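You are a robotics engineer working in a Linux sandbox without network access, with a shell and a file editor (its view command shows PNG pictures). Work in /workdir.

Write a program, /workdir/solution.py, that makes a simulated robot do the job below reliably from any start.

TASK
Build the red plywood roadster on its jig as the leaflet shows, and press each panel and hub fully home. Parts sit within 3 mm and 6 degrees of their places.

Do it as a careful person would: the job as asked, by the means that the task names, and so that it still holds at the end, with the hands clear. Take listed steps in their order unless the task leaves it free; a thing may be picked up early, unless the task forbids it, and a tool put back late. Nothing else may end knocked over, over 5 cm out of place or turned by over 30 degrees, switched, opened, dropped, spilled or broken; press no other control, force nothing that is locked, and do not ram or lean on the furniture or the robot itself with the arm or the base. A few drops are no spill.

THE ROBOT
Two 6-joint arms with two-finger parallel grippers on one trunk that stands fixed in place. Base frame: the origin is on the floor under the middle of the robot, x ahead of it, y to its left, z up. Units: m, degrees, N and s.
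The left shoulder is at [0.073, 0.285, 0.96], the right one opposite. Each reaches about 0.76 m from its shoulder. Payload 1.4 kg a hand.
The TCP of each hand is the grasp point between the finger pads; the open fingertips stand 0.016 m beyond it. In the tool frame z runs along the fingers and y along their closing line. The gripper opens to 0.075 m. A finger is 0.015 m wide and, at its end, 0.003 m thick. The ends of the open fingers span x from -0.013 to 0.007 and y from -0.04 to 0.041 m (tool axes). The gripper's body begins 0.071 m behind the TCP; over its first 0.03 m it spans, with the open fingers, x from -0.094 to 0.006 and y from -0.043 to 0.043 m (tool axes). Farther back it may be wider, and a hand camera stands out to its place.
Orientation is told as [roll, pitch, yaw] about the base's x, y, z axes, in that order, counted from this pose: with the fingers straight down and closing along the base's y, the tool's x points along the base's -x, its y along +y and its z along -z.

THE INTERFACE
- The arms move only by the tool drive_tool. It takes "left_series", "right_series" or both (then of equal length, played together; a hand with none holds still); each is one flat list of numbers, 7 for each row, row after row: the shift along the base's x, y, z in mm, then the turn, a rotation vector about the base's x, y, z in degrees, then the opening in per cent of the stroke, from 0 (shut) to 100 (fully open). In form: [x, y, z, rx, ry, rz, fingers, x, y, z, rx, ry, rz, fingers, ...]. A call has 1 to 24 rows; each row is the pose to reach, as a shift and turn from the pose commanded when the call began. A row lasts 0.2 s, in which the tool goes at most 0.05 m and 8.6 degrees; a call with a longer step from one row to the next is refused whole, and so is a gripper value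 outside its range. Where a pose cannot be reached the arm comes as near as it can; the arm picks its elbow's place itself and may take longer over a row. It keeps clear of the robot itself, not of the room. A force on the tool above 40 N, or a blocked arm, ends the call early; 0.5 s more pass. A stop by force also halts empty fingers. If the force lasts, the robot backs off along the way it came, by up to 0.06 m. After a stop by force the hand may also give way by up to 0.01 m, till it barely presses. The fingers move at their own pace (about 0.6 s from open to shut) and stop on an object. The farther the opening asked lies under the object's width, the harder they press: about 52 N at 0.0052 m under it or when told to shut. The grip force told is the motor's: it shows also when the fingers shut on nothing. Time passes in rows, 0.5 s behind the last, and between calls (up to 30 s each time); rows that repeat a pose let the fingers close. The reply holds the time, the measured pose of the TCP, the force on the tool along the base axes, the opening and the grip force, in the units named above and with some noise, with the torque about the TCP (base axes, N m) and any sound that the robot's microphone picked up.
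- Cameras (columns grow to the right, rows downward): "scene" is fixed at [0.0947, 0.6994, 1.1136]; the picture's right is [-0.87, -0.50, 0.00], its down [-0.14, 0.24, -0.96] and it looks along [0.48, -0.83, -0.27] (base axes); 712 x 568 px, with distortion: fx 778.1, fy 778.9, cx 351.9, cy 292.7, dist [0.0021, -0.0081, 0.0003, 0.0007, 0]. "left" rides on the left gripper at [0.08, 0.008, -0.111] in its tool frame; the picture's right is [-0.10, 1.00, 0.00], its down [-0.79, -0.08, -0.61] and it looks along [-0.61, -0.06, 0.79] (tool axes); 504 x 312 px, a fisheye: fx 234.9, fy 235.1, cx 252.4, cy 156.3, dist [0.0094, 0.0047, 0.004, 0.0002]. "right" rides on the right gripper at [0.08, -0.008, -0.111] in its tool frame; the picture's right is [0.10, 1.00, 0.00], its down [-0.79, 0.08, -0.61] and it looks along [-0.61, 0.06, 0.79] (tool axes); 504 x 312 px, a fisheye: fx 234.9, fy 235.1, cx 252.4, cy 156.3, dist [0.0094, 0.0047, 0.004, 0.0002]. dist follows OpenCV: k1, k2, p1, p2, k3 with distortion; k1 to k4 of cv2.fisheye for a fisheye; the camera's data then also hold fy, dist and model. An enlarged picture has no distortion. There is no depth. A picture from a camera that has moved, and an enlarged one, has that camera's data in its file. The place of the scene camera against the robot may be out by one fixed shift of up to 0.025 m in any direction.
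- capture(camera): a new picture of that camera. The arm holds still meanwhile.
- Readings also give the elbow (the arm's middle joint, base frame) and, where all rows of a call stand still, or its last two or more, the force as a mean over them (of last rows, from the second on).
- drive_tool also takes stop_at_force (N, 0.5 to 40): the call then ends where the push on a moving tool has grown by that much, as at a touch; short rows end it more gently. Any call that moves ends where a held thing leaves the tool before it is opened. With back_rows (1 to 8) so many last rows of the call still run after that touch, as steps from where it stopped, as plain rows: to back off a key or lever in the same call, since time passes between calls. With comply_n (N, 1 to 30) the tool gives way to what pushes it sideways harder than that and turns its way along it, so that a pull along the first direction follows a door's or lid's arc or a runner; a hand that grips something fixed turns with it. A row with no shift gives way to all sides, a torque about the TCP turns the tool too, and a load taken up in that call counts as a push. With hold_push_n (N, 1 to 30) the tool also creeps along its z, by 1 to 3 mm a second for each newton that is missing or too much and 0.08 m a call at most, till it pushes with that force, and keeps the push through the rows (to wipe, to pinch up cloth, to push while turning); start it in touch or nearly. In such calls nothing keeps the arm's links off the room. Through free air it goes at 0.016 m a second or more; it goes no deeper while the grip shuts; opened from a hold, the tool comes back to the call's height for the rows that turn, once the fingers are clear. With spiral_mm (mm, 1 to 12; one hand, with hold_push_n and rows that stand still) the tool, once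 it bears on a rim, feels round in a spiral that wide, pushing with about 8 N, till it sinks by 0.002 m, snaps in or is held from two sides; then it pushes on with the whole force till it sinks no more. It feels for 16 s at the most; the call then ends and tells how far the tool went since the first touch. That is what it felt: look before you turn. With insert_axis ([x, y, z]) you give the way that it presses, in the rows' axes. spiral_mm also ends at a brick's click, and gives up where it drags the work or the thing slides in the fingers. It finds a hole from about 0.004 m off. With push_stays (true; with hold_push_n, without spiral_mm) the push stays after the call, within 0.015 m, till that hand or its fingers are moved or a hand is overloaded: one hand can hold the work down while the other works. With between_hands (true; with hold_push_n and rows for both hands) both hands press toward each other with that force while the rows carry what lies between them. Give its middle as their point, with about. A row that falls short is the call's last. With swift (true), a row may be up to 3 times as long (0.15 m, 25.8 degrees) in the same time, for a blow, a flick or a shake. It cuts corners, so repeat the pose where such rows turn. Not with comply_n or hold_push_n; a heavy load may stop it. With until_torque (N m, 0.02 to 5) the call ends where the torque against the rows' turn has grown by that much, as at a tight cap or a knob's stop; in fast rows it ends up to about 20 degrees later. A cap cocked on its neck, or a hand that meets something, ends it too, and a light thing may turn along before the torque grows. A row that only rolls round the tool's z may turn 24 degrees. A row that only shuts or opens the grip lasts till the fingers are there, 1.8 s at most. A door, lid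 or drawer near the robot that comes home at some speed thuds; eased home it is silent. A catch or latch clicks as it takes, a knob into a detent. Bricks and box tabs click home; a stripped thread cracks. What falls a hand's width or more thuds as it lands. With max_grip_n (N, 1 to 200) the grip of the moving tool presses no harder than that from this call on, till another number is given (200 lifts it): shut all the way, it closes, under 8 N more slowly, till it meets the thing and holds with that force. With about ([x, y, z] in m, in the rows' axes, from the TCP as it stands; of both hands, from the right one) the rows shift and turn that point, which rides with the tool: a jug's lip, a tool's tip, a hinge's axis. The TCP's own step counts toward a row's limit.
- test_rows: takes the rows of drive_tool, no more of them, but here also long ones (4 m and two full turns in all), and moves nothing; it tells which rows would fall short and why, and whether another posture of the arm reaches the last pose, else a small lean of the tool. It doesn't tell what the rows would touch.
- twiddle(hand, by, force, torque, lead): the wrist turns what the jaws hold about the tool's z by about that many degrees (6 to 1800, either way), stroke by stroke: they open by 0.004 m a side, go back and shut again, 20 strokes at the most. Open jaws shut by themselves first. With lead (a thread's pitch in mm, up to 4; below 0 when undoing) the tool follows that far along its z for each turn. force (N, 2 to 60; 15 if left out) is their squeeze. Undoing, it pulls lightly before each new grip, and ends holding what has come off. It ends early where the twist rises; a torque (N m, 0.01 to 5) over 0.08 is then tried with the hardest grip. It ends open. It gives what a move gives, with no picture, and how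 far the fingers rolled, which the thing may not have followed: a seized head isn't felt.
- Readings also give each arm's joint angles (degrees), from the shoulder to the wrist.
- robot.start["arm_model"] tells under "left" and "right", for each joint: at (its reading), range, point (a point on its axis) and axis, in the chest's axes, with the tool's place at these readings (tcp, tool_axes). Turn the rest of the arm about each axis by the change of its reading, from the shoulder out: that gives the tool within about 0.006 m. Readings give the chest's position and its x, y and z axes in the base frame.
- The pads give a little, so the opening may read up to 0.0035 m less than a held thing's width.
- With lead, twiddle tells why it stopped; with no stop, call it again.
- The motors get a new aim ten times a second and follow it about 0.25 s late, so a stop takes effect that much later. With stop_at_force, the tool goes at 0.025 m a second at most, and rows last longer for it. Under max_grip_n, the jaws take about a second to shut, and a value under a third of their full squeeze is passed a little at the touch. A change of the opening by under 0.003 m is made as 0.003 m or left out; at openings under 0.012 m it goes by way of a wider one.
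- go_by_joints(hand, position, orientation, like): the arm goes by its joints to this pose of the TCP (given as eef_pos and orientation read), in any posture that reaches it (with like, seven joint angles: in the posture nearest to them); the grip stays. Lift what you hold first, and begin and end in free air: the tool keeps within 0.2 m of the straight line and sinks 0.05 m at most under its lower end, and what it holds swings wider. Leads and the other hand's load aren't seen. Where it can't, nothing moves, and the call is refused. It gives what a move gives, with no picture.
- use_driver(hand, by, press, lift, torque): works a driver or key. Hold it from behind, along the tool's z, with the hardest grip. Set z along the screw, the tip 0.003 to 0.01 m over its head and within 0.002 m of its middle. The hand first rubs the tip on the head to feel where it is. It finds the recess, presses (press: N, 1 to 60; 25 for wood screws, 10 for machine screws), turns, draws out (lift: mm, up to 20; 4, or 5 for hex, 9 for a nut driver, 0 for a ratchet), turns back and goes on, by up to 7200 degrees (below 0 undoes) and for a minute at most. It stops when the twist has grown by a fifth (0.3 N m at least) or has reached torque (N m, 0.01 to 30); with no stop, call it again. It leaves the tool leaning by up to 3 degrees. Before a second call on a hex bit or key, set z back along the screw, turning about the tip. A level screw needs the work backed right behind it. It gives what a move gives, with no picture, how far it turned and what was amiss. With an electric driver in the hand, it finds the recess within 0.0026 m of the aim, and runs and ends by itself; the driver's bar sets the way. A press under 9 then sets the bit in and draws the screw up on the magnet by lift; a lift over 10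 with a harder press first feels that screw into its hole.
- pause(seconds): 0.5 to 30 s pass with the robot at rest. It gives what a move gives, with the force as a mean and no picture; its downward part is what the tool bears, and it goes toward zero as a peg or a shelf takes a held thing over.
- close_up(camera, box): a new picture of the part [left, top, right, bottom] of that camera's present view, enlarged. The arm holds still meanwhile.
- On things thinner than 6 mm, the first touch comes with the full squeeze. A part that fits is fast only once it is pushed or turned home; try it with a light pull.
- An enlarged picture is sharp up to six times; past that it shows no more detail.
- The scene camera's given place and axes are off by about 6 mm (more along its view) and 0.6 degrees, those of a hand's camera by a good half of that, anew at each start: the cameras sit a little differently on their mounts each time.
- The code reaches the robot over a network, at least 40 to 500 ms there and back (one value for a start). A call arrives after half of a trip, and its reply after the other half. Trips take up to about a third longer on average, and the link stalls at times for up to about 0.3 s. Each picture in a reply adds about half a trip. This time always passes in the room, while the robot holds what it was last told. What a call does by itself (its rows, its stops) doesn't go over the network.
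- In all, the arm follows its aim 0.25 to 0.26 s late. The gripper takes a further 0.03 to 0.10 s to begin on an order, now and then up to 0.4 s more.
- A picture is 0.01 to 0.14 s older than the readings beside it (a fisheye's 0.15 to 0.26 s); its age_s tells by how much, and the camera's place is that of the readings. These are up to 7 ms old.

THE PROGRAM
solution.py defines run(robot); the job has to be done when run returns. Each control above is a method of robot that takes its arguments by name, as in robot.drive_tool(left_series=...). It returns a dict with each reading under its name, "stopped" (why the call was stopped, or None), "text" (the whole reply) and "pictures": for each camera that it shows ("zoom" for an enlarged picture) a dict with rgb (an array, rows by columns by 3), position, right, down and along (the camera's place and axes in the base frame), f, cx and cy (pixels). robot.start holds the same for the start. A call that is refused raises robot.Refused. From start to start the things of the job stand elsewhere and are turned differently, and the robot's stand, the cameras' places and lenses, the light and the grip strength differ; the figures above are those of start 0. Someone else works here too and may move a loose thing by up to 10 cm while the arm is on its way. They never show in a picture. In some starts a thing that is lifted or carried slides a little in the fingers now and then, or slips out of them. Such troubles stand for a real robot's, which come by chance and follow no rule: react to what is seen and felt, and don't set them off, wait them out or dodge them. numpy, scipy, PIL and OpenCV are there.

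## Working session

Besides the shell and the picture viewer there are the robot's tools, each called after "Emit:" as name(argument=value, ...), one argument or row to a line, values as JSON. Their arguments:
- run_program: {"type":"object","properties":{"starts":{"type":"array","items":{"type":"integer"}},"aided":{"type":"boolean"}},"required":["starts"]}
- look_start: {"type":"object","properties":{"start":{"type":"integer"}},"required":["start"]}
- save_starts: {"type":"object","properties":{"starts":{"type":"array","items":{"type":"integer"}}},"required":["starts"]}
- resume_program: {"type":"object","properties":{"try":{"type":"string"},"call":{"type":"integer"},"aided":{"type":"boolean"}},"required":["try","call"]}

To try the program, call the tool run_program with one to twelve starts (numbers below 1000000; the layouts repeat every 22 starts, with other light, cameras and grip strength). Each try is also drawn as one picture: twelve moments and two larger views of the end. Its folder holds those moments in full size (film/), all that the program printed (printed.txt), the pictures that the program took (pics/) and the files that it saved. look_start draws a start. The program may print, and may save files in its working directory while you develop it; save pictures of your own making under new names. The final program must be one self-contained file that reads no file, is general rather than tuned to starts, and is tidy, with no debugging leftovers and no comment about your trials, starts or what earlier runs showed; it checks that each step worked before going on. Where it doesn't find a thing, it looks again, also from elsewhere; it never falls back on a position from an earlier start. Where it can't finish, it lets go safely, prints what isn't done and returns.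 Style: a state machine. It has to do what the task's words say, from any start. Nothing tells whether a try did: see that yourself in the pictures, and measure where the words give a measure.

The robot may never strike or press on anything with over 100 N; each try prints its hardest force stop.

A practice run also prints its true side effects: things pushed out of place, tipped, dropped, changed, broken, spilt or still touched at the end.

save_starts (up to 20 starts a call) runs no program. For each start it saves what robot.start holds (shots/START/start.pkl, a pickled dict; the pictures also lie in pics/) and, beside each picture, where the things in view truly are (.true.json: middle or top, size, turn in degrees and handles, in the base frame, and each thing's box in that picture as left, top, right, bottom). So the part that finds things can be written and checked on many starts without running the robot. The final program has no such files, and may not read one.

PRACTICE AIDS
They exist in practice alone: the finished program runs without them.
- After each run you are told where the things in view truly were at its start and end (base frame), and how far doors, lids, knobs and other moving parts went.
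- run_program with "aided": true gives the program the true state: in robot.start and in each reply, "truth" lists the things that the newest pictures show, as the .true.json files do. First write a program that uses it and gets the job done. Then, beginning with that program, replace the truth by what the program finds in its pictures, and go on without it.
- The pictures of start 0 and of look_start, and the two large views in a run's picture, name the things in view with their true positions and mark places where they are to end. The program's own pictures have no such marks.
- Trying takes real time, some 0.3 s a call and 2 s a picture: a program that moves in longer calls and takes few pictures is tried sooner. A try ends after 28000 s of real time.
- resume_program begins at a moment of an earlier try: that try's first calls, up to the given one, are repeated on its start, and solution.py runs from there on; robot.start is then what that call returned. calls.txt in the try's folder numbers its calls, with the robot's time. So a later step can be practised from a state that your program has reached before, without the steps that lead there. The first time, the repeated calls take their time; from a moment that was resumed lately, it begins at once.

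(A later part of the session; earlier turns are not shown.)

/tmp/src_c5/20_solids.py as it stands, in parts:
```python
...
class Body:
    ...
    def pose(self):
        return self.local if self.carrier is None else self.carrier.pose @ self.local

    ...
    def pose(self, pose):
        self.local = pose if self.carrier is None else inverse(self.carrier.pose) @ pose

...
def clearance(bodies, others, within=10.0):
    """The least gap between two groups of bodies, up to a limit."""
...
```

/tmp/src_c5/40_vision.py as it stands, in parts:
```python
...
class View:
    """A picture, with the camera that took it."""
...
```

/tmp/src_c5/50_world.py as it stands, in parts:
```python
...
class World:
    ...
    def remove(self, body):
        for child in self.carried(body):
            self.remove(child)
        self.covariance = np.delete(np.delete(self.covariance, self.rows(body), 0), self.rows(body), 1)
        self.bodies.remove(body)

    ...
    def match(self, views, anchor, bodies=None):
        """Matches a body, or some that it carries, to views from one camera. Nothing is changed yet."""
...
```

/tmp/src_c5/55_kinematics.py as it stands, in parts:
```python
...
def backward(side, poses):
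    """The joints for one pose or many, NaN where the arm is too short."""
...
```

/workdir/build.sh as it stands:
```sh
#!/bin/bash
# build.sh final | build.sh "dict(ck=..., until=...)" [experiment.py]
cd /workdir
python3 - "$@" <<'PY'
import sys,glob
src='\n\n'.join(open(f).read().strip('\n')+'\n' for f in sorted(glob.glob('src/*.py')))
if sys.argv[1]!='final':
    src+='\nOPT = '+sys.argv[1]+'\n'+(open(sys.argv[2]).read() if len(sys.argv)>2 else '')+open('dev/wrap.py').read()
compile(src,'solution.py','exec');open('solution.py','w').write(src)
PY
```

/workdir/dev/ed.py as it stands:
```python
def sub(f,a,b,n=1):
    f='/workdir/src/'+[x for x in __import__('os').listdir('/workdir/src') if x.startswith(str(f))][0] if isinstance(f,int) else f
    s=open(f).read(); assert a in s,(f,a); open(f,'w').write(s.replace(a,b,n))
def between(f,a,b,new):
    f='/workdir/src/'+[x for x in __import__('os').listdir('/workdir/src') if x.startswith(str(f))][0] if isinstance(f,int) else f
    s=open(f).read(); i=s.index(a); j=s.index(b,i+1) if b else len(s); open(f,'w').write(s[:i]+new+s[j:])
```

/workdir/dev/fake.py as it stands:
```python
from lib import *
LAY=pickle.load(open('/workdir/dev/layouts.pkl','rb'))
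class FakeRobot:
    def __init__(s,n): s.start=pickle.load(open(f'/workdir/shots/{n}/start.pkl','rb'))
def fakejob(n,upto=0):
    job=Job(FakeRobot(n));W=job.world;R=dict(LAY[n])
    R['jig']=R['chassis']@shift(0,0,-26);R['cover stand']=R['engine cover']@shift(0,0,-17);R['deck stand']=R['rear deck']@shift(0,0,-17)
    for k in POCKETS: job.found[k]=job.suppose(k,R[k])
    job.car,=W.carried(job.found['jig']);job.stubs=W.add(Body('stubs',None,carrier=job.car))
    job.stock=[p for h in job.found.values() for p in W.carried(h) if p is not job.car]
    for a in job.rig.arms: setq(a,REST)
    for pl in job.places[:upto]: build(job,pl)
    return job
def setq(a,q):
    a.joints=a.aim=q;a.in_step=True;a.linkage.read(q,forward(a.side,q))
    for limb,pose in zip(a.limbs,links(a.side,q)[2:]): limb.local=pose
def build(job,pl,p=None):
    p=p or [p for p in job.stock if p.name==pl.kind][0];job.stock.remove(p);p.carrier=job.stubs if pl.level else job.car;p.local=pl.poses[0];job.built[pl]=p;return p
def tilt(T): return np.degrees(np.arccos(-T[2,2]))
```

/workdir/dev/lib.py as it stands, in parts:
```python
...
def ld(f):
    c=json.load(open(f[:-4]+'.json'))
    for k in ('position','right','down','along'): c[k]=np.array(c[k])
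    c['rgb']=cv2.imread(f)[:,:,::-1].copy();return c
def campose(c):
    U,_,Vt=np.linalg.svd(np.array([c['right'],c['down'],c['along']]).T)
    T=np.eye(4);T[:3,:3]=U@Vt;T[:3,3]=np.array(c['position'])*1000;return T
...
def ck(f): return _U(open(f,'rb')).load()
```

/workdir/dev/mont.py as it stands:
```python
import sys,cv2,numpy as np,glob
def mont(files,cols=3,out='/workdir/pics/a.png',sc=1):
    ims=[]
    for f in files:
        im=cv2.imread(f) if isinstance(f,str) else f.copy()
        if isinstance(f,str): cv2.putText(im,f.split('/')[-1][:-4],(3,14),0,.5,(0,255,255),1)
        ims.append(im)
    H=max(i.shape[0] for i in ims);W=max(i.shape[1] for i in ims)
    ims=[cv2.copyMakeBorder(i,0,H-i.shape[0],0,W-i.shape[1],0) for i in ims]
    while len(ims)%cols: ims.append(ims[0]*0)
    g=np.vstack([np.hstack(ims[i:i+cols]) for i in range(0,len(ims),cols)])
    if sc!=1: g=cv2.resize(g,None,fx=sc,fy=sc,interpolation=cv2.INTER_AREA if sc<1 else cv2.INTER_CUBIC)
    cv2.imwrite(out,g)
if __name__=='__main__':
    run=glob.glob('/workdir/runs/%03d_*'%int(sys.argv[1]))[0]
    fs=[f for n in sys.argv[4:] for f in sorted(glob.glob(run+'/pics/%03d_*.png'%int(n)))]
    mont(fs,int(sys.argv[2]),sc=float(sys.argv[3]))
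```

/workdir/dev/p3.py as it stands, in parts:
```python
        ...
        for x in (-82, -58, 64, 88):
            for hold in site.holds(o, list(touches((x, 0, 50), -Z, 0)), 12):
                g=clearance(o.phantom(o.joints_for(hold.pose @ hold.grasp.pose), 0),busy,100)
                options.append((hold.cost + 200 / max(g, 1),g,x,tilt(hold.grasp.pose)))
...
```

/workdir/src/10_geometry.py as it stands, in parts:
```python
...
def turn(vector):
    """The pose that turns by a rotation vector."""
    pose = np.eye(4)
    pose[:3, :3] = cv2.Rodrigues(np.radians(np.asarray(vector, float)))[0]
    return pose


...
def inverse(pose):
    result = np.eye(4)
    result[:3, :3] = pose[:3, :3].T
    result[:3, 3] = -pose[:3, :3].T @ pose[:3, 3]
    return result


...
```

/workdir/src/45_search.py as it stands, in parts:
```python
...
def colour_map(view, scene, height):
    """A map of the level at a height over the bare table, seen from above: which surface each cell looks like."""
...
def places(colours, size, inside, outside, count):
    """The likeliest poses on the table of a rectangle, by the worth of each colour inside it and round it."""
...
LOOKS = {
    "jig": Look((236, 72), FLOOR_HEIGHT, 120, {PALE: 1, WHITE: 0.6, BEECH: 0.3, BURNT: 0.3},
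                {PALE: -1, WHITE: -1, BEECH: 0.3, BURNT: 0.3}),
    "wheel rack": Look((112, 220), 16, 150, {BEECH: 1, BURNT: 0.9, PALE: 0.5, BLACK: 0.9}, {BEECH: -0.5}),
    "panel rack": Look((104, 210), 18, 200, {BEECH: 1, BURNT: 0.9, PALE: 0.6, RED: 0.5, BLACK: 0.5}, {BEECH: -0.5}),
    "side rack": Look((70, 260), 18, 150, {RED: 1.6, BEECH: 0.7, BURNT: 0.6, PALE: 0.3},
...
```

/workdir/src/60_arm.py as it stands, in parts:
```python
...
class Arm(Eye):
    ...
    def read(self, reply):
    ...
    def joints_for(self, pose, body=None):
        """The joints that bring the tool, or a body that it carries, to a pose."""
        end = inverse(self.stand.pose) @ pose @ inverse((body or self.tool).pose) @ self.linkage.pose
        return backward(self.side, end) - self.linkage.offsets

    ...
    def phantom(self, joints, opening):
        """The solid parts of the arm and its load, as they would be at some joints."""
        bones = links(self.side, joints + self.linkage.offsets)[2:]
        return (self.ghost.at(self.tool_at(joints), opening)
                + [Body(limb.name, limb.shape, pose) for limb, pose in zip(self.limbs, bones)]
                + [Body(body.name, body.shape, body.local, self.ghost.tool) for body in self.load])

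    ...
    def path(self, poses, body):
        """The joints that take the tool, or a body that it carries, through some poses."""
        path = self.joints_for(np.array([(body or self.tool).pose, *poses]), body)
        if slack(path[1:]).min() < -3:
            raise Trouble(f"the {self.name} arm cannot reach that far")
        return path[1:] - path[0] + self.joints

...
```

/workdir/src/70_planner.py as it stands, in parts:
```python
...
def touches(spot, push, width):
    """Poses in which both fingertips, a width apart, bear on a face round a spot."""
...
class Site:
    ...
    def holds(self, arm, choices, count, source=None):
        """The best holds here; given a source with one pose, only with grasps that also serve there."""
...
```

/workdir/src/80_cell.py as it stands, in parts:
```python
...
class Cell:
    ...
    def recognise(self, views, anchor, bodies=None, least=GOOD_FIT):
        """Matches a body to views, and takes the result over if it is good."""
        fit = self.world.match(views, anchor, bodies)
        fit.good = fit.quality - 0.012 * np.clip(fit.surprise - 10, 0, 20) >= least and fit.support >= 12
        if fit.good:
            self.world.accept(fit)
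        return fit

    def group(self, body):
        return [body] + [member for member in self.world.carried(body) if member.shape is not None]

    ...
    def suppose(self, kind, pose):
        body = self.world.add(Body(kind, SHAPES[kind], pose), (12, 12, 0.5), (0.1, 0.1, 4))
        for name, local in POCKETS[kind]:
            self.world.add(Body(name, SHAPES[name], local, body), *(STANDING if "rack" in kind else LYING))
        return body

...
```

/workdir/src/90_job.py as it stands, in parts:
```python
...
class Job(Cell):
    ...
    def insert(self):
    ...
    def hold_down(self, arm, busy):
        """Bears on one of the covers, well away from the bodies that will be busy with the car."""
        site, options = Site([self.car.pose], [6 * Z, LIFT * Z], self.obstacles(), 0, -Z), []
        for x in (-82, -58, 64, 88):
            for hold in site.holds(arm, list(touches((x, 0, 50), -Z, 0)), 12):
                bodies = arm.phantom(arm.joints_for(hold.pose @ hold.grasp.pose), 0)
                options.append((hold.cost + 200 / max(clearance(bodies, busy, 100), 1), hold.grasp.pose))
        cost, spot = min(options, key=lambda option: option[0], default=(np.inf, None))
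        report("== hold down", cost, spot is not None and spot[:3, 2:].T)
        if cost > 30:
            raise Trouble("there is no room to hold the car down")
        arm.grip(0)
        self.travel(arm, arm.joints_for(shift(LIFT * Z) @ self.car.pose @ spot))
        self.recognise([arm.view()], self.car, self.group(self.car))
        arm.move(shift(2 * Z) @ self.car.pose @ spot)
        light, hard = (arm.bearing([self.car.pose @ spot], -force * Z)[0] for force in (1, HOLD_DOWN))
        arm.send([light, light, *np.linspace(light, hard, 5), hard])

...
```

```bash
cd /workdir && cat > /tmp/e.py <<'E'
import sys; sys.path.insert(0,'/workdir/dev')
from ed import *
sub(90,'''            for hold in site.holds(arm, list(touches((x, 0, 50), -Z, 0)), 12):
                bodies = arm.phantom(arm.joints_for(hold.pose @ hold.grasp.pose), 0)
                options.append((hold.cost + 200 / max(clearance(bodies, busy, 100), 1), hold.grasp.pose))
''','''            choices = list(touches((x, 0, 50), -Z, 0))
            for lean in (0, 0.25, 0.45):
                for hold in site.holds(arm, [touch for touch in choices if -arm.side * touch.pose[1, 2] >= lean], 5):
                    bodies = arm.phantom(arm.joints_for(hold.pose @ hold.grasp.pose), 0)
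                    options.append((hold.cost + 200 / max(clearance(bodies, busy, 100), 1), hold.grasp.pose))
''')
sub('/workdir/dev/p3.py','''            for hold in site.holds(o, list(touches((x, 0, 50), -Z, 0)), 12):
''','''          ch=list(touches((x, 0, 50), -Z, 0))
          for lean in (0,.25,.45):
            for hold in site.holds(o, [t for t in ch if -o.side*t.pose[1,2]>=lean], 5):
''')
E
python3 /tmp/e.py && cd dev && python3 p3.py 0 2 7 | cut -c1-30,95- && cd .. && ./build.sh "dict(quiet=1)"
```

```text
layout 0 [508. -51.]
  rear left hub    l c3.3 z [ ] | hold [  8.  34. -82.  40.] 0.7s
  rear right hub   r c3.4 z [  hold [  5.  75. -82.  30.] 0.6s
  front left hub   l c3.2 z [ ] | hold [ 6. 67. 88. 40.] 0.7s
  front right hub  r c3.5 z [  hold [ 6. 80. 88. 50.] 0.6s
layout 2 [558. 100.]
  rear left hub    l c3.2 z [ ] | hold [  7.  46. -82.  50.] 0.5s
  rear right hub   r c3.7 z [ ] | hold [12. 25. 88. 60.] 0.6s
  front left hub   l c3.0 z [-] | hold [ 7. 66. 64. 60.] 0.5s
  front right hub  r c3.1 z [ ] | hold [ 7. 57. 64. 40.] 0.6s
layout 7 [558.   0.]
  rear left hub    l c3.8 z [ ] | hold [  7.  41. -82.  30.] 0.6s
  rear right hub   r c3.8 z [ ] | hold [  7.  41. -82.  30.] 0.6s
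  front left hub   l c3.3 z [ ] | hold [ 7. 57. 64. 50.] 0.6s
  front right hub  r c3.3 z [ ] | hold [ 7. 54. 88. 50.] 0.6s
```

Emit:
run_program(
  starts=[11,3,1,4,5,8],
)

```text
start 11: the program ran to its end; ended at 123 s after 78 calls; force stops 0; side effects: big side is still touched; picture: runs/027_start11/film.png
truly, at the start (base frame, m): black road wheel middle [0.355, -0.227, 0.775], turned -91.0 degrees; black road wheel middle [0.353, -0.317, 0.775], turned -91.0 degrees; black road wheel middle [0.397, -0.228, 0.775], turned -91.0 degrees; black road wheel middle [0.395, -0.318, 0.775], turned -91.0 degrees; red body side middle [0.564, 0.218, 0.767], turned -172.0 degrees; red body side middle [0.606, 0.224, 0.767], turned -172.0 degrees; black radiator middle [0.36, 0.242, 0.775], turned -98.0 degrees; red tailboard middle [0.346, 0.143, 0.775], turned -98.0 degrees; pale cross wall middle [0.398, 0.237, 0.775], turned -98.0 degrees; pale cross wall middle [0.384, 0.138, 0.775], turned -98.0 degrees; big windscreen middle [0.435, 0.181, 0.791], turned -98.0 degrees; striped engine cover middle [0.524, -0.155, 0.757], turned -112.0 degrees; red rear deck middle [0.59, -0.382, 0.757], turned -111.0 degrees; pale hub middle [0.314, -0.181, 0.76], turned 89.0 degrees; pale hub middle [0.313, -0.241, 0.76], turned 89.0 degrees; pale hub middle [0.311, -0.301, 0.76], turned 89.0 degrees
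truly, at the end (base frame, m): black road wheel middle [0.355, -0.227, 0.775], turned -91.0 degrees; black road wheel middle [0.353, -0.317, 0.775], turned -91.0 degrees; black road wheel middle [0.397, -0.228, 0.775], turned -91.0 degrees; black road wheel middle [0.395, -0.318, 0.775], turned -91.0 degrees; red body side middle [0.464, -0.016, 0.786], turned -90.0 degrees; red body side middle [0.602, 0.225, 0.767], turned -172.0 degrees; black radiator middle [0.36, 0.242, 0.775], turned -98.0 degrees; red tailboard middle [0.346, 0.143, 0.775], turned -98.0 degrees; pale cross wall middle [0.398, 0.237, 0.775], turned -98.0 degrees; pale cross wall middle [0.384, 0.138, 0.775], turned -98.0 degrees; big windscreen middle [0.435, 0.181, 0.791], turned -98.0 degrees; striped engine cover middle [0.524, -0.155, 0.757], turned -112.0 degrees; red rear deck middle [0.59, -0.382, 0.757], turned -111.0 degrees; pale hub middle [0.314, -0.181, 0.76], turned 89.0 degrees; pale hub middle [0.313, -0.241, 0.76], turned 89.0 degrees; pale hub middle [0.311, -0.301, 0.76], turned 89.0 degrees
TypeError: can't multiply sequence by non-int of type 'numpy.float64'
calls 78 real 141 sim 122.2

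start 3: the program ran to its end; ended at 102 s after 75 calls; force stops 0; side effects: big side is still touched; picture: runs/027_start3/film.png
truly, at the start (base frame, m): black road wheel middle [0.39, -0.28, 0.775], turned -100.0 degrees; black road wheel middle [0.375, -0.368, 0.775], turned -100.0 degrees; black road wheel middle [0.432, -0.286, 0.775], turned -100.0 degrees; black road wheel middle [0.417, -0.375, 0.775], turned -100.0 degrees; red body side middle [0.539, 0.185, 0.767], turned -154.0 degrees; red body side middle [0.577, 0.204, 0.767], turned -154.0 degrees; black radiator middle [0.352, 0.206, 0.775], turned -100.0 degrees; red tailboard middle [0.335, 0.108, 0.775], turned -100.0 degrees; pale cross wall middle [0.39, 0.2, 0.775], turned -100.0 degrees; pale cross wall middle [0.372, 0.101, 0.775], turned -100.0 degrees; big windscreen middle [0.425, 0.143, 0.791], turned -100.0 degrees; striped engine cover middle [0.523, -0.329, 0.757], turned -109.0 degrees; red rear deck middle [0.607, -0.444, 0.757], turned -116.0 degrees; pale hub middle [0.356, -0.228, 0.76], turned 80.0 degrees; pale hub middle [0.346, -0.287, 0.76], turned 80.0 degrees; pale hub middle [0.336, -0.347, 0.76], turned 80.0 degrees
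truly, at the end (base frame, m): black road wheel middle [0.39, -0.28, 0.775], turned -100.0 degrees; black road wheel middle [0.375, -0.368, 0.775], turned -100.0 degrees; black road wheel middle [0.432, -0.286, 0.775], turned -100.0 degrees; black road wheel middle [0.417, -0.375, 0.775], turned -100.0 degrees; red body side middle [0.464, -0.067, 0.786], turned -89.0 degrees; red body side middle [0.577, 0.204, 0.767], turned -154.0 degrees; black radiator middle [0.352, 0.206, 0.775], turned -100.0 degrees; red tailboard middle [0.335, 0.108, 0.775], turned -100.0 degrees; pale cross wall middle [0.39, 0.2, 0.775], turned -100.0 degrees; pale cross wall middle [0.372, 0.101, 0.775], turned -100.0 degrees; big windscreen middle [0.425, 0.143, 0.791], turned -100.0 degrees; striped engine cover middle [0.523, -0.329, 0.757], turned -109.0 degrees; red rear deck middle [0.607, -0.444, 0.757], turned -116.0 degrees; pale hub middle [0.356, -0.228, 0.76], turned 80.0 degrees; pale hub middle [0.346, -0.287, 0.76], turned 80.0 degrees; pale hub middle [0.336, -0.347, 0.76], turned 80.0 degrees
TypeError: can't multiply sequence by non-int of type 'numpy.float64'
calls 75 real 148 sim 101.8

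start 1: the program ran to its end; ended at 152 s after 86 calls; force stops 0; side effects: big side is still touched; picture: runs/027_start1/film.png
truly, at the start (base frame, m): black road wheel middle [0.427, -0.11, 0.775], turned -83.0 degrees; black road wheel middle [0.438, -0.2, 0.775], turned -83.0 degrees; black road wheel middle [0.469, -0.105, 0.775], turned -83.0 degrees; black road wheel middle [0.48, -0.194, 0.775], turned -83.0 degrees; red body side middle [0.618, 0.289, 0.767], turned -168.0 degrees; red body side middle [0.659, 0.298, 0.767], turned -168.0 degrees; black radiator middle [0.394, 0.355, 0.775], turned -83.0 degrees; red tailboard middle [0.405, 0.256, 0.775], turned -83.0 degrees; pale cross wall middle [0.432, 0.359, 0.775], turned -83.0 degrees; pale cross wall middle [0.443, 0.26, 0.775], turned -83.0 degrees; big windscreen middle [0.482, 0.315, 0.791], turned -83.0 degrees; striped engine cover middle [0.667, -0.096, 0.757], turned -106.0 degrees; red rear deck middle [0.704, -0.195, 0.757], turned -108.0 degrees; pale hub middle [0.38, -0.071, 0.76], turned 97.0 degrees; pale hub middle [0.387, -0.13, 0.76], turned 97.0 degrees; pale hub middle [0.395, -0.19, 0.76], turned 97.0 degrees
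truly, at the end (base frame, m): black road wheel middle [0.427, -0.11, 0.775], turned -83.0 degrees; black road wheel middle [0.438, -0.2, 0.775], turned -83.0 degrees; black road wheel middle [0.469, -0.105, 0.775], turned -83.0 degrees; black road wheel middle [0.48, -0.194, 0.775], turned -83.0 degrees; red body side middle [0.514, 0.133, 0.786], turned -90.0 degrees; red body side middle [0.659, 0.298, 0.767], turned -168.0 degrees; black radiator middle [0.394, 0.355, 0.775], turned -83.0 degrees; red tailboard middle [0.405, 0.256, 0.775], turned -83.0 degrees; pale cross wall middle [0.432, 0.359, 0.775], turned -83.0 degrees; pale cross wall middle [0.443, 0.26, 0.775], turned -83.0 degrees; big windscreen middle [0.482, 0.315, 0.791], turned -83.0 degrees; striped engine cover middle [0.667, -0.096, 0.757], turned -106.0 degrees; red rear deck middle [0.704, -0.195, 0.757], turned -108.0 degrees; pale hub middle [0.38, -0.071, 0.76], turned 97.0 degrees; pale hub middle [0.387, -0.13, 0.76], turned 97.0 degrees; pale hub middle [0.395, -0.19, 0.76], turned 97.0 degrees
TypeError: can't multiply sequence by non-int of type 'numpy.float64'
calls 86 real 171 sim 151.6

start 4: the program ran to its end; ended at 99 s after 62 calls; force stops 0; side effects: big side is still touched; picture: runs/027_start4/film.png
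truly, at the start (base frame, m): black road wheel middle [0.433, -0.163, 0.775], turned -90.0 degrees; black road wheel middle [0.433, -0.253, 0.775], turned -90.0 degrees; black road wheel middle [0.475, -0.163, 0.775], turned -90.0 degrees; black road wheel middle [0.475, -0.253, 0.775], turned -90.0 degrees; red body side middle [0.532, 0.376, 0.767], turned -175.0 degrees; red body side middle [0.574, 0.379, 0.767], turned -175.0 degrees; black radiator middle [0.385, 0.433, 0.775], turned -96.0 degrees; red tailboard middle [0.374, 0.333, 0.775], turned -96.0 degrees; pale cross wall middle [0.423, 0.429, 0.775], turned -96.0 degrees; pale cross wall middle [0.412, 0.329, 0.775], turned -96.0 degrees; big windscreen middle [0.462, 0.374, 0.791], turned -96.0 degrees; striped engine cover middle [0.658, -0.114, 0.757], turned -74.0 degrees; red rear deck middle [0.602, -0.249, 0.757], turned -54.0 degrees; pale hub middle [0.391, -0.119, 0.76], turned 90.0 degrees; pale hub middle [0.391, -0.179, 0.76], turned 90.0 degrees; pale hub middle [0.391, -0.239, 0.76], turned 90.0 degrees
truly, at the end (base frame, m): black road wheel middle [0.433, -0.163, 0.775], turned -90.0 degrees; black road wheel middle [0.433, -0.253, 0.775], turned -90.0 degrees; black road wheel middle [0.475, -0.163, 0.775], turned -90.0 degrees; black road wheel middle [0.475, -0.253, 0.775], turned -90.0 degrees; red body side middle [0.514, 0.133, 0.786], turned -90.0 degrees; red body side middle [0.571, 0.379, 0.767], turned -175.0 degrees; black radiator middle [0.385, 0.433, 0.775], turned -96.0 degrees; red tailboard middle [0.374, 0.333, 0.775], turned -96.0 degrees; pale cross wall middle [0.423, 0.429, 0.775], turned -96.0 degrees; pale cross wall middle [0.412, 0.329, 0.775],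 turned -96.0 degrees; big windscreen middle [0.462, 0.374, 0.791], turned -96.0 degrees; striped engine cover middle [0.658, -0.114, 0.757], turned -74.0 degrees; red rear deck middle [0.602, -0.249, 0.757], turned -54.0 degrees; pale hub middle [0.391, -0.119, 0.76], turned 90.0 degrees; pale hub middle [0.391, -0.179, 0.76], turned 90.0 degrees; pale hub middle [0.391, -0.239, 0.76], turned 90.0 degrees
TypeError: can't multiply sequence by non-int of type 'numpy.float64'
calls 62 real 146 sim 98.7

start 5: the program ran to its end; ended at 108 s after 78 calls; force stops 0; side effects: big side is still touched; picture: runs/027_start5/film.png
truly, at the start (base frame, m): black road wheel middle [0.428, -0.239, 0.775], turned -95.0 degrees; black road wheel middle [0.419, -0.329, 0.775], turned -95.0 degrees; black road wheel middle [0.47, -0.243, 0.775], turned -95.0 degrees; black road wheel middle [0.461, -0.333, 0.775], turned -95.0 degrees; red body side middle [0.569, 0.106, 0.767], turned -167.0 degrees; red body side middle [0.61, 0.115, 0.767], turned -167.0 degrees; black radiator middle [0.373, 0.203, 0.775], turned -89.0 degrees; red tailboard middle [0.375, 0.103, 0.775], turned -89.0 degrees; pale cross wall middle [0.411, 0.204, 0.775], turned -89.0 degrees; pale cross wall middle [0.413, 0.104, 0.775], turned -89.0 degrees; big windscreen middle [0.457, 0.155, 0.791], turned -89.0 degrees; striped engine cover middle [0.569, -0.245, 0.757], turned -83.0 degrees; red rear deck middle [0.585, -0.448, 0.757], turned -89.0 degrees; pale hub middle [0.39, -0.191, 0.76], turned 85.0 degrees; pale hub middle [0.385, -0.25, 0.76], turned 85.0 degrees; pale hub middle [0.379, -0.31, 0.76], turned 85.0 degrees
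truly, at the end (base frame, m): black road wheel middle [0.428, -0.239, 0.775], turned -95.0 degrees; black road wheel middle [0.419, -0.329, 0.775], turned -95.0 degrees; black road wheel middle [0.47, -0.243, 0.775], turned -95.0 degrees; black road wheel middle [0.461, -0.333, 0.775], turned -95.0 degrees; red body side middle [0.515, -0.067, 0.786], turned -90.0 degrees; red body side middle [0.6, 0.115, 0.767], turned -167.0 degrees; black radiator middle [0.373, 0.203, 0.775], turned -89.0 degrees; red tailboard middle [0.375, 0.103, 0.775], turned -89.0 degrees; pale cross wall middle [0.411, 0.204, 0.775], turned -89.0 degrees; pale cross wall middle [0.413, 0.104, 0.775], turned -89.0 degrees; big windscreen middle [0.457, 0.155, 0.791], turned -89.0 degrees; striped engine cover middle [0.569, -0.245, 0.757], turned -83.0 degrees; red rear deck middle [0.585, -0.448, 0.757], turned -89.0 degrees; pale hub middle [0.39, -0.191, 0.76], turned 85.0 degrees; pale hub middle [0.385, -0.25, 0.76], turned 85.0 degrees; pale hub middle [0.379, -0.31, 0.76], turned 85.0 degrees
TypeError: can't multiply sequence by non-int of type 'numpy.float64'
calls 78 real 113 sim 108.3

start 8: the program ran to its end; ended at 74 s after 40 calls; force stops 0; side effects: none; picture: runs/027_start8/film.png
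truly, at the start (base frame, m): black road wheel middle [0.426, -0.24, 0.775], turned -97.0 degrees; black road wheel middle [0.415, -0.33, 0.775], turned -97.0 degrees; black road wheel middle [0.468, -0.246, 0.775], turned -97.0 degrees; black road wheel middle [0.456, -0.335, 0.775], turned -97.0 degrees; red body side middle [0.553, 0.095, 0.767], turned -177.0 degrees; red body side middle [0.595, 0.097, 0.767], turned -177.0 degrees; black radiator middle [0.382, 0.244, 0.775], turned -79.0 degrees; red tailboard middle [0.402, 0.146, 0.775], turned -79.0 degrees; pale cross wall middle [0.42, 0.252, 0.775], turned -79.0 degrees; pale cross wall middle [0.439, 0.154, 0.775], turned -79.0 degrees; big windscreen middle [0.473, 0.212, 0.791], turned -79.0 degrees; striped engine cover middle [0.624, -0.276, 0.757], turned -69.0 degrees; red rear deck middle [0.69, -0.395, 0.757], turned -95.0 degrees; pale hub middle [0.39, -0.191, 0.76], turned 83.0 degrees; pale hub middle [0.382, -0.25, 0.76], turned 83.0 degrees; pale hub middle [0.375, -0.31, 0.76], turned 83.0 degrees
truly, at the end (base frame, m): black road wheel middle [0.426, -0.24, 0.775], turned -97.0 degrees; black road wheel middle [0.415, -0.33, 0.775], turned -97.0 degrees; black road wheel middle [0.468, -0.246, 0.775], turned -97.0 degrees; black road wheel middle [0.456, -0.335, 0.775], turned -97.0 degrees; red body side middle [0.553, 0.095, 0.767], turned -177.0 degrees; red body side middle [0.595, 0.097, 0.767], turned -177.0 degrees; black radiator middle [0.382, 0.244, 0.775], turned -79.0 degrees; red tailboard middle [0.402, 0.146, 0.775], turned -79.0 degrees; pale cross wall middle [0.42, 0.252, 0.775], turned -79.0 degrees; pale cross wall middle [0.439, 0.154, 0.775], turned -79.0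 degrees; big windscreen middle [0.473, 0.212, 0.791], turned -79.0 degrees; striped engine cover middle [0.624, -0.276, 0.757], turned -69.0 degrees; red rear deck middle [0.69, -0.395, 0.757], turned -95.0 degrees; pale hub middle [0.39, -0.191, 0.76], turned 83.0 degrees; pale hub middle [0.382, -0.25, 0.76], turned 83.0 degrees; pale hub middle [0.375, -0.31, 0.76], turned 83.0 degrees
<run_path>.Trouble: not found: cover stand
calls 40 real 62 sim 73.6
```

```bash
cd /workdir && tail -12 runs/027_start5/log.txt | cut -c1-200; grep -E 'travel|test_rows|==' runs/027_start{5,1}/log.txt | cut -c1-200; cat runs/027_start8/log.txt | cut -c1-150 | head -40
```

```text
  File "solution.py", line 1829, in press
    self.push(self.route[0].arm)
    ~~~~~~~~~^^^^^^^^^^^^^^^^^^^
  File "solution.py", line 1826, in push
    self.world.loosen(self.car, *LYING, 0.3)
    ~~~~~~~~~~~~~~~~~^^^^^^^^^^^^^^^^^^^^^^^
  File "solution.py", line 814, in loosen
    self.blur(body, shifts * np.sqrt(1 - keep ** 2), turns * np.sqrt(1 - keep ** 2), keep)
                    ~~~~~~~^~~~~~~~~~~~~~~~~~~~~~~~
TypeError: can't multiply sequence by non-int of type 'numpy.float64'

[78 113s] END
runs/027_start5/log.txt:[2 1s]   travel right 0.00 30.00
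runs/027_start5/log.txt:[9 15s]   travel left 0.00 30.00
runs/027_start5/log.txt:[16 24s]   travel right 0.00 30.00
runs/027_start5/log.txt:[19 28s]   travel left 0.00 30.00
runs/027_start5/log.txt:[20 30s]   travel right 0.00 30.00
runs/027_start5/log.txt:[27 36s] == left side 5.00 ['left', 'left']
runs/027_start5/log.txt:[28 37s]   travel left 0.00 22.40
runs/027_start5/log.txt:[46 55s] == width 5.30 6
runs/027_start5/log.txt:[50 64s]   travel left 0.00 9.20
runs/027_start5/log.txt:[73 101s] !! test_rows None ['every row is in reach']
runs/027_start5/log.txt:[73 101s] test_rows every row is in reach
runs/027_start5/log.txt:[74 105s] == push 10 False [-0.1 -0.9  1.5  0.2 -0.  -0. ] 5.30
runs/027_start5/log.txt:[75 105s] !! test_rows None ['every row is in reach']
runs/027_start5/log.txt:[75 105s] test_rows every row is in reach
runs/027_start5/log.txt:[76 109s] == push 15 False [ 0.3 -0.4  1.4  0.1 -0.2  0. ] 5.30
runs/027_start5/log.txt:[77 109s] !! test_rows None ['every row is in reach']
runs/027_start5/log.txt:[77 109s] test_rows every row is in reach
runs/027_start5/log.txt:[78 113s] == push 20 True [ 0.5  0.2  0.7  0.1 -0.4  0. ] 5.30
runs/027_start1/log.txt:[2 2s]   travel right 0.00 30.00
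runs/027_start1/log.txt:[9 18s]   travel left 0.00 30.00
runs/027_start1/log.txt:[16 33s]   travel right 0.00 30.00
runs/027_start1/log.txt:[19 39s]   travel left 0.00 30.00
runs/027_start1/log.txt:[22 44s]   travel left 0.00 30.00
runs/027_start1/log.txt:[23 46s]   travel right 0.00 30.00
runs/027_start1/log.txt:[30 64s] == left side 9.60 ['left', 'left']
runs/027_start1/log.txt:[31 65s]   travel left 0.00 26.90
runs/027_start1/log.txt:[43 85s] == width 14.20 15.60
runs/027_start1/log.txt:[47 97s]   travel left 0.00 15.90
runs/027_start1/log.txt:[74 151s] !! test_rows None ['every row is in reach']
runs/027_start1/log.txt:[74 151s] test_rows every row is in reach
runs/027_start1/log.txt:[75 153s] == push 10 False [ 0.4  0.1  0.9  0.3 -0.4 -0.2] 14.20
runs/027_start1/log.txt:[76 154s] !! test_rows None ['every row is in reach']
runs/027_start1/log.txt:[76 154s] test_rows every row is in reach
runs/027_start1/log.txt:[77 157s] == push 15 False [ 0.4  0.   0.8  0.3 -0.4 -0.1] 14.20
runs/027_start1/log.txt:[78 158s] !! test_rows None ['every row is in reach']
runs/027_start1/log.txt:[78 158s] test_rows every row is in reach
runs/027_start1/log.txt:[79 160s] == push 20 False [ 0.7  0.2  0.8  0.3 -0.5 -0.2] 14.20
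runs/027_start1/log.txt:[80 161s] !! test_rows None ['every row is in reach']
runs/027_start1/log.txt:[80 161s] test_rows every row is in reach
runs/027_start1/log.txt:[81 164s] == push 25 False [ 0.7 -0.2  0.8  0.3 -0.6 -0.2] 14.20
runs/027_start1/log.txt:[82 164s] !! test_rows None ['every row is in reach']
runs/027_start1/log.txt:[82 164s] test_rows every row is in reach
runs/027_start1/log.txt:[83 167s] == push 30 False [ 0.5 -0.8  0.8  0.3 -0.6 -0.2] 14.20
runs/027_start1/log.txt:[84 168s] !! test_rows None ['every row is in reach']
runs/027_start1/log.txt:[84 168s] test_rows every row is in reach
runs/027_start1/log.txt:[86 171s] == push 35 True [-0.1  1.1  0.8  0.6 -0.5 -0.2] 14.40
[0 0s] STATE begin  t=0
[2 1s]   travel right 0.00 30.00
[7 15s]   see jaws Z q0.84 s195 m3  [ 3.8  0.9 -1.6 -0.2 -0.3 -0.1]
[9 16s]   see jaws Z q0.49 s179 m36 BAD [-0.4 -0.  -0.3  0.1  0.1  0. ]
[9 17s]   travel left 0.00 30.00
[12 20s]   see jig F q0.76 s183 m6  [-16.8  -6.8  -0.6  -1.3   2.2   3. ]
[12 20s]   see wheel rack F q0.79 s52 m1  [ 0.6 -0.1 -1.6  0.2 -0.2  0.1]
[12 20s]   see side rack F q0.72 s228 m1  [ 0.9 -0.2 -0.   0.  -0.1 -0. ]
[14 27s]   see jaws Z q0.85 s184 m4  [ 3.7 -3.8 -1.6 -0.2 -0.1 -0. ]
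[16 28s]   see jaws Z q0.64 s180 m36  [-0.4  0.  -0.4 -0.1  0.1 -0.1]
[16 29s]   travel right 0.00 30.00
[19 31s]   see jig F q0.78 s261 m2  [ 2.   2.2  1.3  0.3  0.1 -0.3]
[19 31s]   see wheel rack F q0.71 s166 m1  [-0.3 -0.4  0.4  0.   0.1 -0.1]
[19 31s]   see side rack F q0.80 s134 m0  [-0.2  0.1  0.6  0.1  0.   0. ]
[19 31s]   see panel rack F q0.83 s70 m2  [ 0.4  0.8  1.   0.1  0.2 -0.1]
[19 31s]   see deck stand F q0.31 s91 m2 BAD [-0.8  1.6  1.  -0.1 -0.1  1.6]
[19 32s]   travel left 0.00 30.00
[22 35s]   see jig F q0.69 s133 m1  [ 1.9  1.  -1.3  0.2 -0.1  0. ]
[22 35s]   see wheel rack F q0.98 s6 m0 BAD [ 0.1 -0.1 -0.  -0.  -0.   0. ]
[22 35s]   see side rack F q0.74 s235 m0  [ 0.2  0.1  0.2 -0.  -0.  -0. ]
[22 35s]   see panel rack F q0.71 s274 m0  [-0.1  0.1 -0.  -0.   0.  -0.1]
[22 36s]   see deck stand F q0.49 s49 m0 BAD [-0.6  0.1  0.1 -0.   0.   1.4]
[22 36s]   travel right 0.00 30.00
[25 39s]   see jig F q0.75 s291 m1  [ 0.7 -2.  -0.4 -0.1  0.   0. ]
[25 39s]   see wheel rack F q0.74 s197 m1  [-0.4  0.2 -0.3  0.1  0.  -0.1]
[25 40s]   see side rack F q0.75 s192 m1  [ 0.1 -0.1  0.8  0.1 -0.  -0. ]
[25 40s]   see panel rack F q0.78 s243 m1  [-0.5 -0.1  0.8  0.1  0.1  0. ]
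[25 40s]   see deck stand F q0.25 s94 m4 BAD [-0.3 -0.2  0.3 -0.  -0.   3. ]
[25 41s]   travel left 0.00 30.00
[28 44s]   see jig F q0.76 s243 m1  [ 1.  -2.4  2.  -0.3 -0.   0.1]
[28 44s]   see wheel rack F q0.67 s78 m0  [ 0.1 -0.2 -0.5  0.1 -0.1  0. ]
[28 44s]   see side rack F q0.73 s309 m1  [-0.1  0.6  0.5  0.1  0.  -0. ]
[28 44s]   see panel rack F q0.77 s366 m0  [-0.1  0.2  0.2  0.   0.  -0. ]
[28 45s]   see deck stand F q0.53 s56 m3 BAD [ 1.6  1.9  0.7 -0.1 -0.  -2.1]
[28 45s]   travel right 0.00 30.00
[31 49s]   see jig F q0.78 s250 m1  [ 1.4  1.2  0.5  0.1  0.1 -0.1]
[31 49s]   see wheel rack F q0.75 s248 m1  [ 0.7  0.  -0.4  0.1 -0.   0.1]
[31 49s]   see side rack F q0.75 s94 m2  [ 0.2 -0.2 -0.8 -0.1  0.1 -0. ]
[31 49s]   see panel rack F q0.94 s17 m0  [-0.   0.   0.1  0.   0.   0. ]
[31 49s]   see deck stand F q0.34 s97 m5 BAD [-0.   1.2  1.5 -0.1 -0.2  1.3]
```

View /workdir/runs/027_start5/film.png

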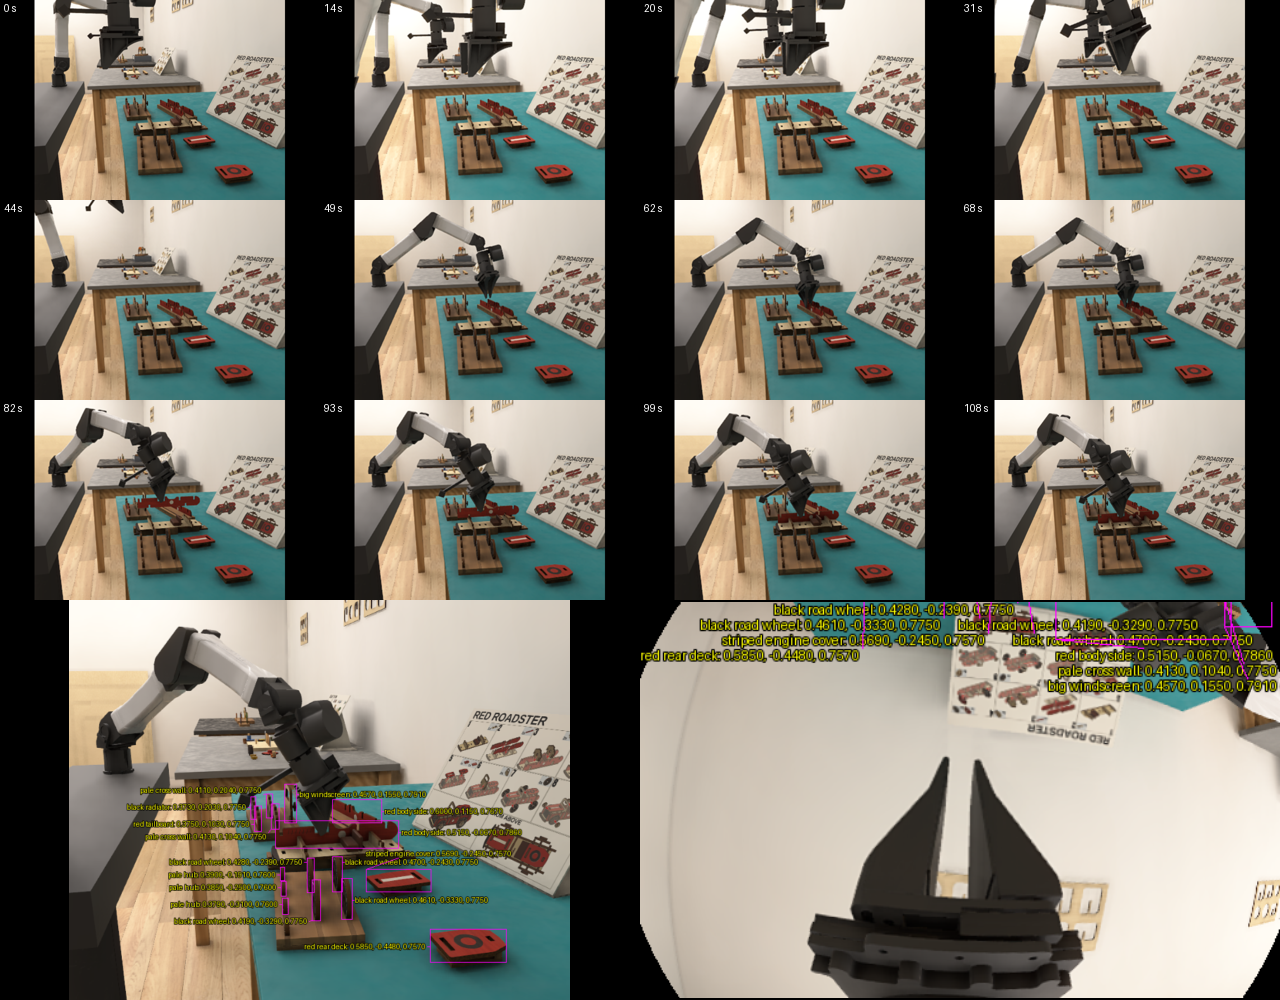

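```bash
cd /workdir && sed -n '/== left side/,/STATE offer/p' runs/027_start5/log.txt | cut -c1-150; ls runs/027_start8/pics | head -8; cat > dev/r2.py <<'E'
from lib import *
import sys
run=sys.argv[1]
n,job=ck(sorted(glob.glob(run+'/ck*_end.pkl'))[-1]);W=job.world
for k in ('deck stand','cover stand'):
    if k in job.found: W.remove(job.found.pop(k))
for f in sorted(glob.glob(run+'/pics/*_right.png'))[1:]:
    arm=job.rig.arms[1];c=ld(f);T=campose(c)@inverse(arm.mount);arm.linkage.read(backward(-1,T),T);v=View(c,arm.camera)
    for b in job.found.values(): job.recognise([v],b,job.group(b),.55)
    print(f[-14:])
    for kind in ('cover stand','deck stand'):
        look=LOOKS[kind]
        for spot in places(colour_map(v,W.scene,look.height),look.size,look.inside,look.outside,3):
            o=[]
            for h in (0,180):
                b=job.suppose(kind,spot@turn(h*Z));fit=W.match([v],b,job.group(b));f2=W.match([v],b,job.group(b)[1:]);o.append('%.2f/%.2f s%.0f'%(fit.quality,f2.quality,fit.support));W.remove(b)
            print('  ',kind,spot[:2,3],o)
E
cd dev && python3 r2.py ../runs/027_start8
```

```text
[27 36s] == left side 5.00 ['left', 'left']
[27 36s] STATE pick left side t=40
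[28 37s]   travel left 0.00 22.40
[30 39s]   see side rack F q0.78 s231 m5  [ 2.2 -2.4  4.3 -0.3  0.1 -0.2]
[30 39s]   see side F q0.52 s51 m0  [ 0.1 -0.1  0.   0.1  0.1  0.1]
[31 40s]   see side rack S q0.80 s962 m1  [-0.1 -0.3  0.1 -0.  -0.1 -0. ]
[31 41s]   see side S q0.78 s470 m0  [-0.1 -0.  -0.  -0.1  0.  -0. ]
[32 42s]   see side rack Z q0.79 s404 m1  [ 0.1 -0.   0.2 -0.2  0.1  0. ]
[32 42s]   see side Z q0.53 s125 m0  [ 0.  0.  0. -0.  0. -0.]
[34 44s]   servo l [-3.2 -2.9 -4.  -0.   0.8 -0.5] -> [-0.4 -1.6 -3.2 -0.1  0.3 -0.3] n 1
[36 46s]   see side rack S q0.81 s662 m0  [-0.  -0.1  0.   0.  -0.   0. ]
[36 46s]   see side S q0.77 s368 m0  [-0. -0.  0. -0.  0.  0.]
[37 47s]   see side rack Z q0.73 s176 m1  [ 0.3  1.   0.2 -0.   0.1  0. ]
[37 47s]   see side Z q0.66 s114 m1  [-0.1  0.1  0.  -0.   0.2  0. ]
[45 53s]   servo l [-2.2 -1.  -1.3  0.   0.6 -0.3] -> [ 4.1 -0.7  1.6  0.1 -1.1  0.1] n 8
[46 55s] == width 5.30 6
[48 62s] STATE carry left side t=75
[49 63s]   see side S q0.68 s599 m1  [ 0.3  0.9 -0.8 -0.   0.2  0.4]
[50 64s]   see side Z q0.37 s176 m3 BAD [ 0.3 -1.3  0.8 -0.1 -0.2  0. ]
[50 64s] held off plan by [-0.68  0.   -1.19  0.14 -0.03 -0.34]
[50 64s] ['left', 'left'] 2.39
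[50 64s] STATE offer left side t=75
000_left.json
000_left.png
000_right.json
000_right.png
000_scene.json
000_scene.png
006_right.json
006_right.png
/006_right.png
   cover stand [794.78 198.73] ['0.10/0.13 s30', '0.10/0.16 s28']
   cover stand [758.74 166.75] ['0.15/0.12 s34', '0.17/0.15 s31']
   cover stand [754.19  23.4 ] ['0.12/0.19 s38', '0.13/0.17 s36']
   deck stand [ 688.5 -396.5] ['0.58/0.51 s58', '0.51/0.56 s49']
   deck stand [ 624.99 -277.5 ] ['0.73/0.76 s23', '0.67/0.83 s22']
   deck stand [ 420.69 -200.57] ['0.18/0.18 s79', '0.19/0.19 s81']
/024_right.png
   cover stand [ 630.69 -275.65] ['0.74/0.77 s73', '0.61/0.61 s77']
   cover stand [ 696.15 -392.41] ['0.41/0.42 s59', '0.38/0.38 s63']
   cover stand [794.78 198.73] ['0.07/0.10 s33', '0.09/0.12 s32']
   deck stand [ 693.17 -392.1 ] ['0.51/0.51 s85', '0.64/0.62 s87']
   deck stand [ 627.84 -276.58] ['0.34/0.29 s99', '0.34/0.33 s91']
/032_right.png
   cover stand [ 633.55 -274.72] ['0.74/0.73 s59', '0.63/0.63 s66']
   cover stand [ 698.82 -395.71] ['0.43/0.47 s44', '0.42/0.42 s35']
   cover stand [794.51 184.28] ['0.06/0.10 s44', '0.08/0.11 s39']
   deck stand [ 687.97 -390.7 ] ['0.47/0.47 s69', '0.66/0.61 s70']
   deck stand [ 630.69 -275.65] ['0.32/0.28 s95', '0.33/0.31 s85']
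/040_right.png
   cover stand [ 634.47 -277.58] ['0.78/0.78 s77', '0.63/0.63 s78']
   cover stand [796.88 209.11] ['0.10/0.10 s25', '0.08/0.09 s30']
   cover stand [752.71 160.06] ['0.19/0.14 s27', '0.18/0.14 s27']
   deck stand [ 631.62 -278.5 ] ['0.29/0.30 s107', '0.33/0.27 s86']
   deck stand [ 692.85 -395.08] ['0.68/0.59 s32', '0.76/0.74 s49']
   deck stand [ 704.36 -427.63] ['0.17/0.19 s44', '0.33/0.27 s34']
/048_right.png
   cover stand [ 636.4 -273.8] ['0.83/0.83 s75', '0.64/0.65 s80']
   cover stand [ 705.1  -393.35] ['0.38/0.43 s58', '0.35/0.33 s47']
   cover stand [794.78 198.73] ['0.10/0.08 s39', '0.08/0.07 s35']
   deck stand [ 702.12 -393.04] ['0.56/0.53 s89', '0.63/0.62 s94']
   deck stand [ 633.55 -274.72] ['0.27/0.30 s110', '0.31/0.27 s102']
```

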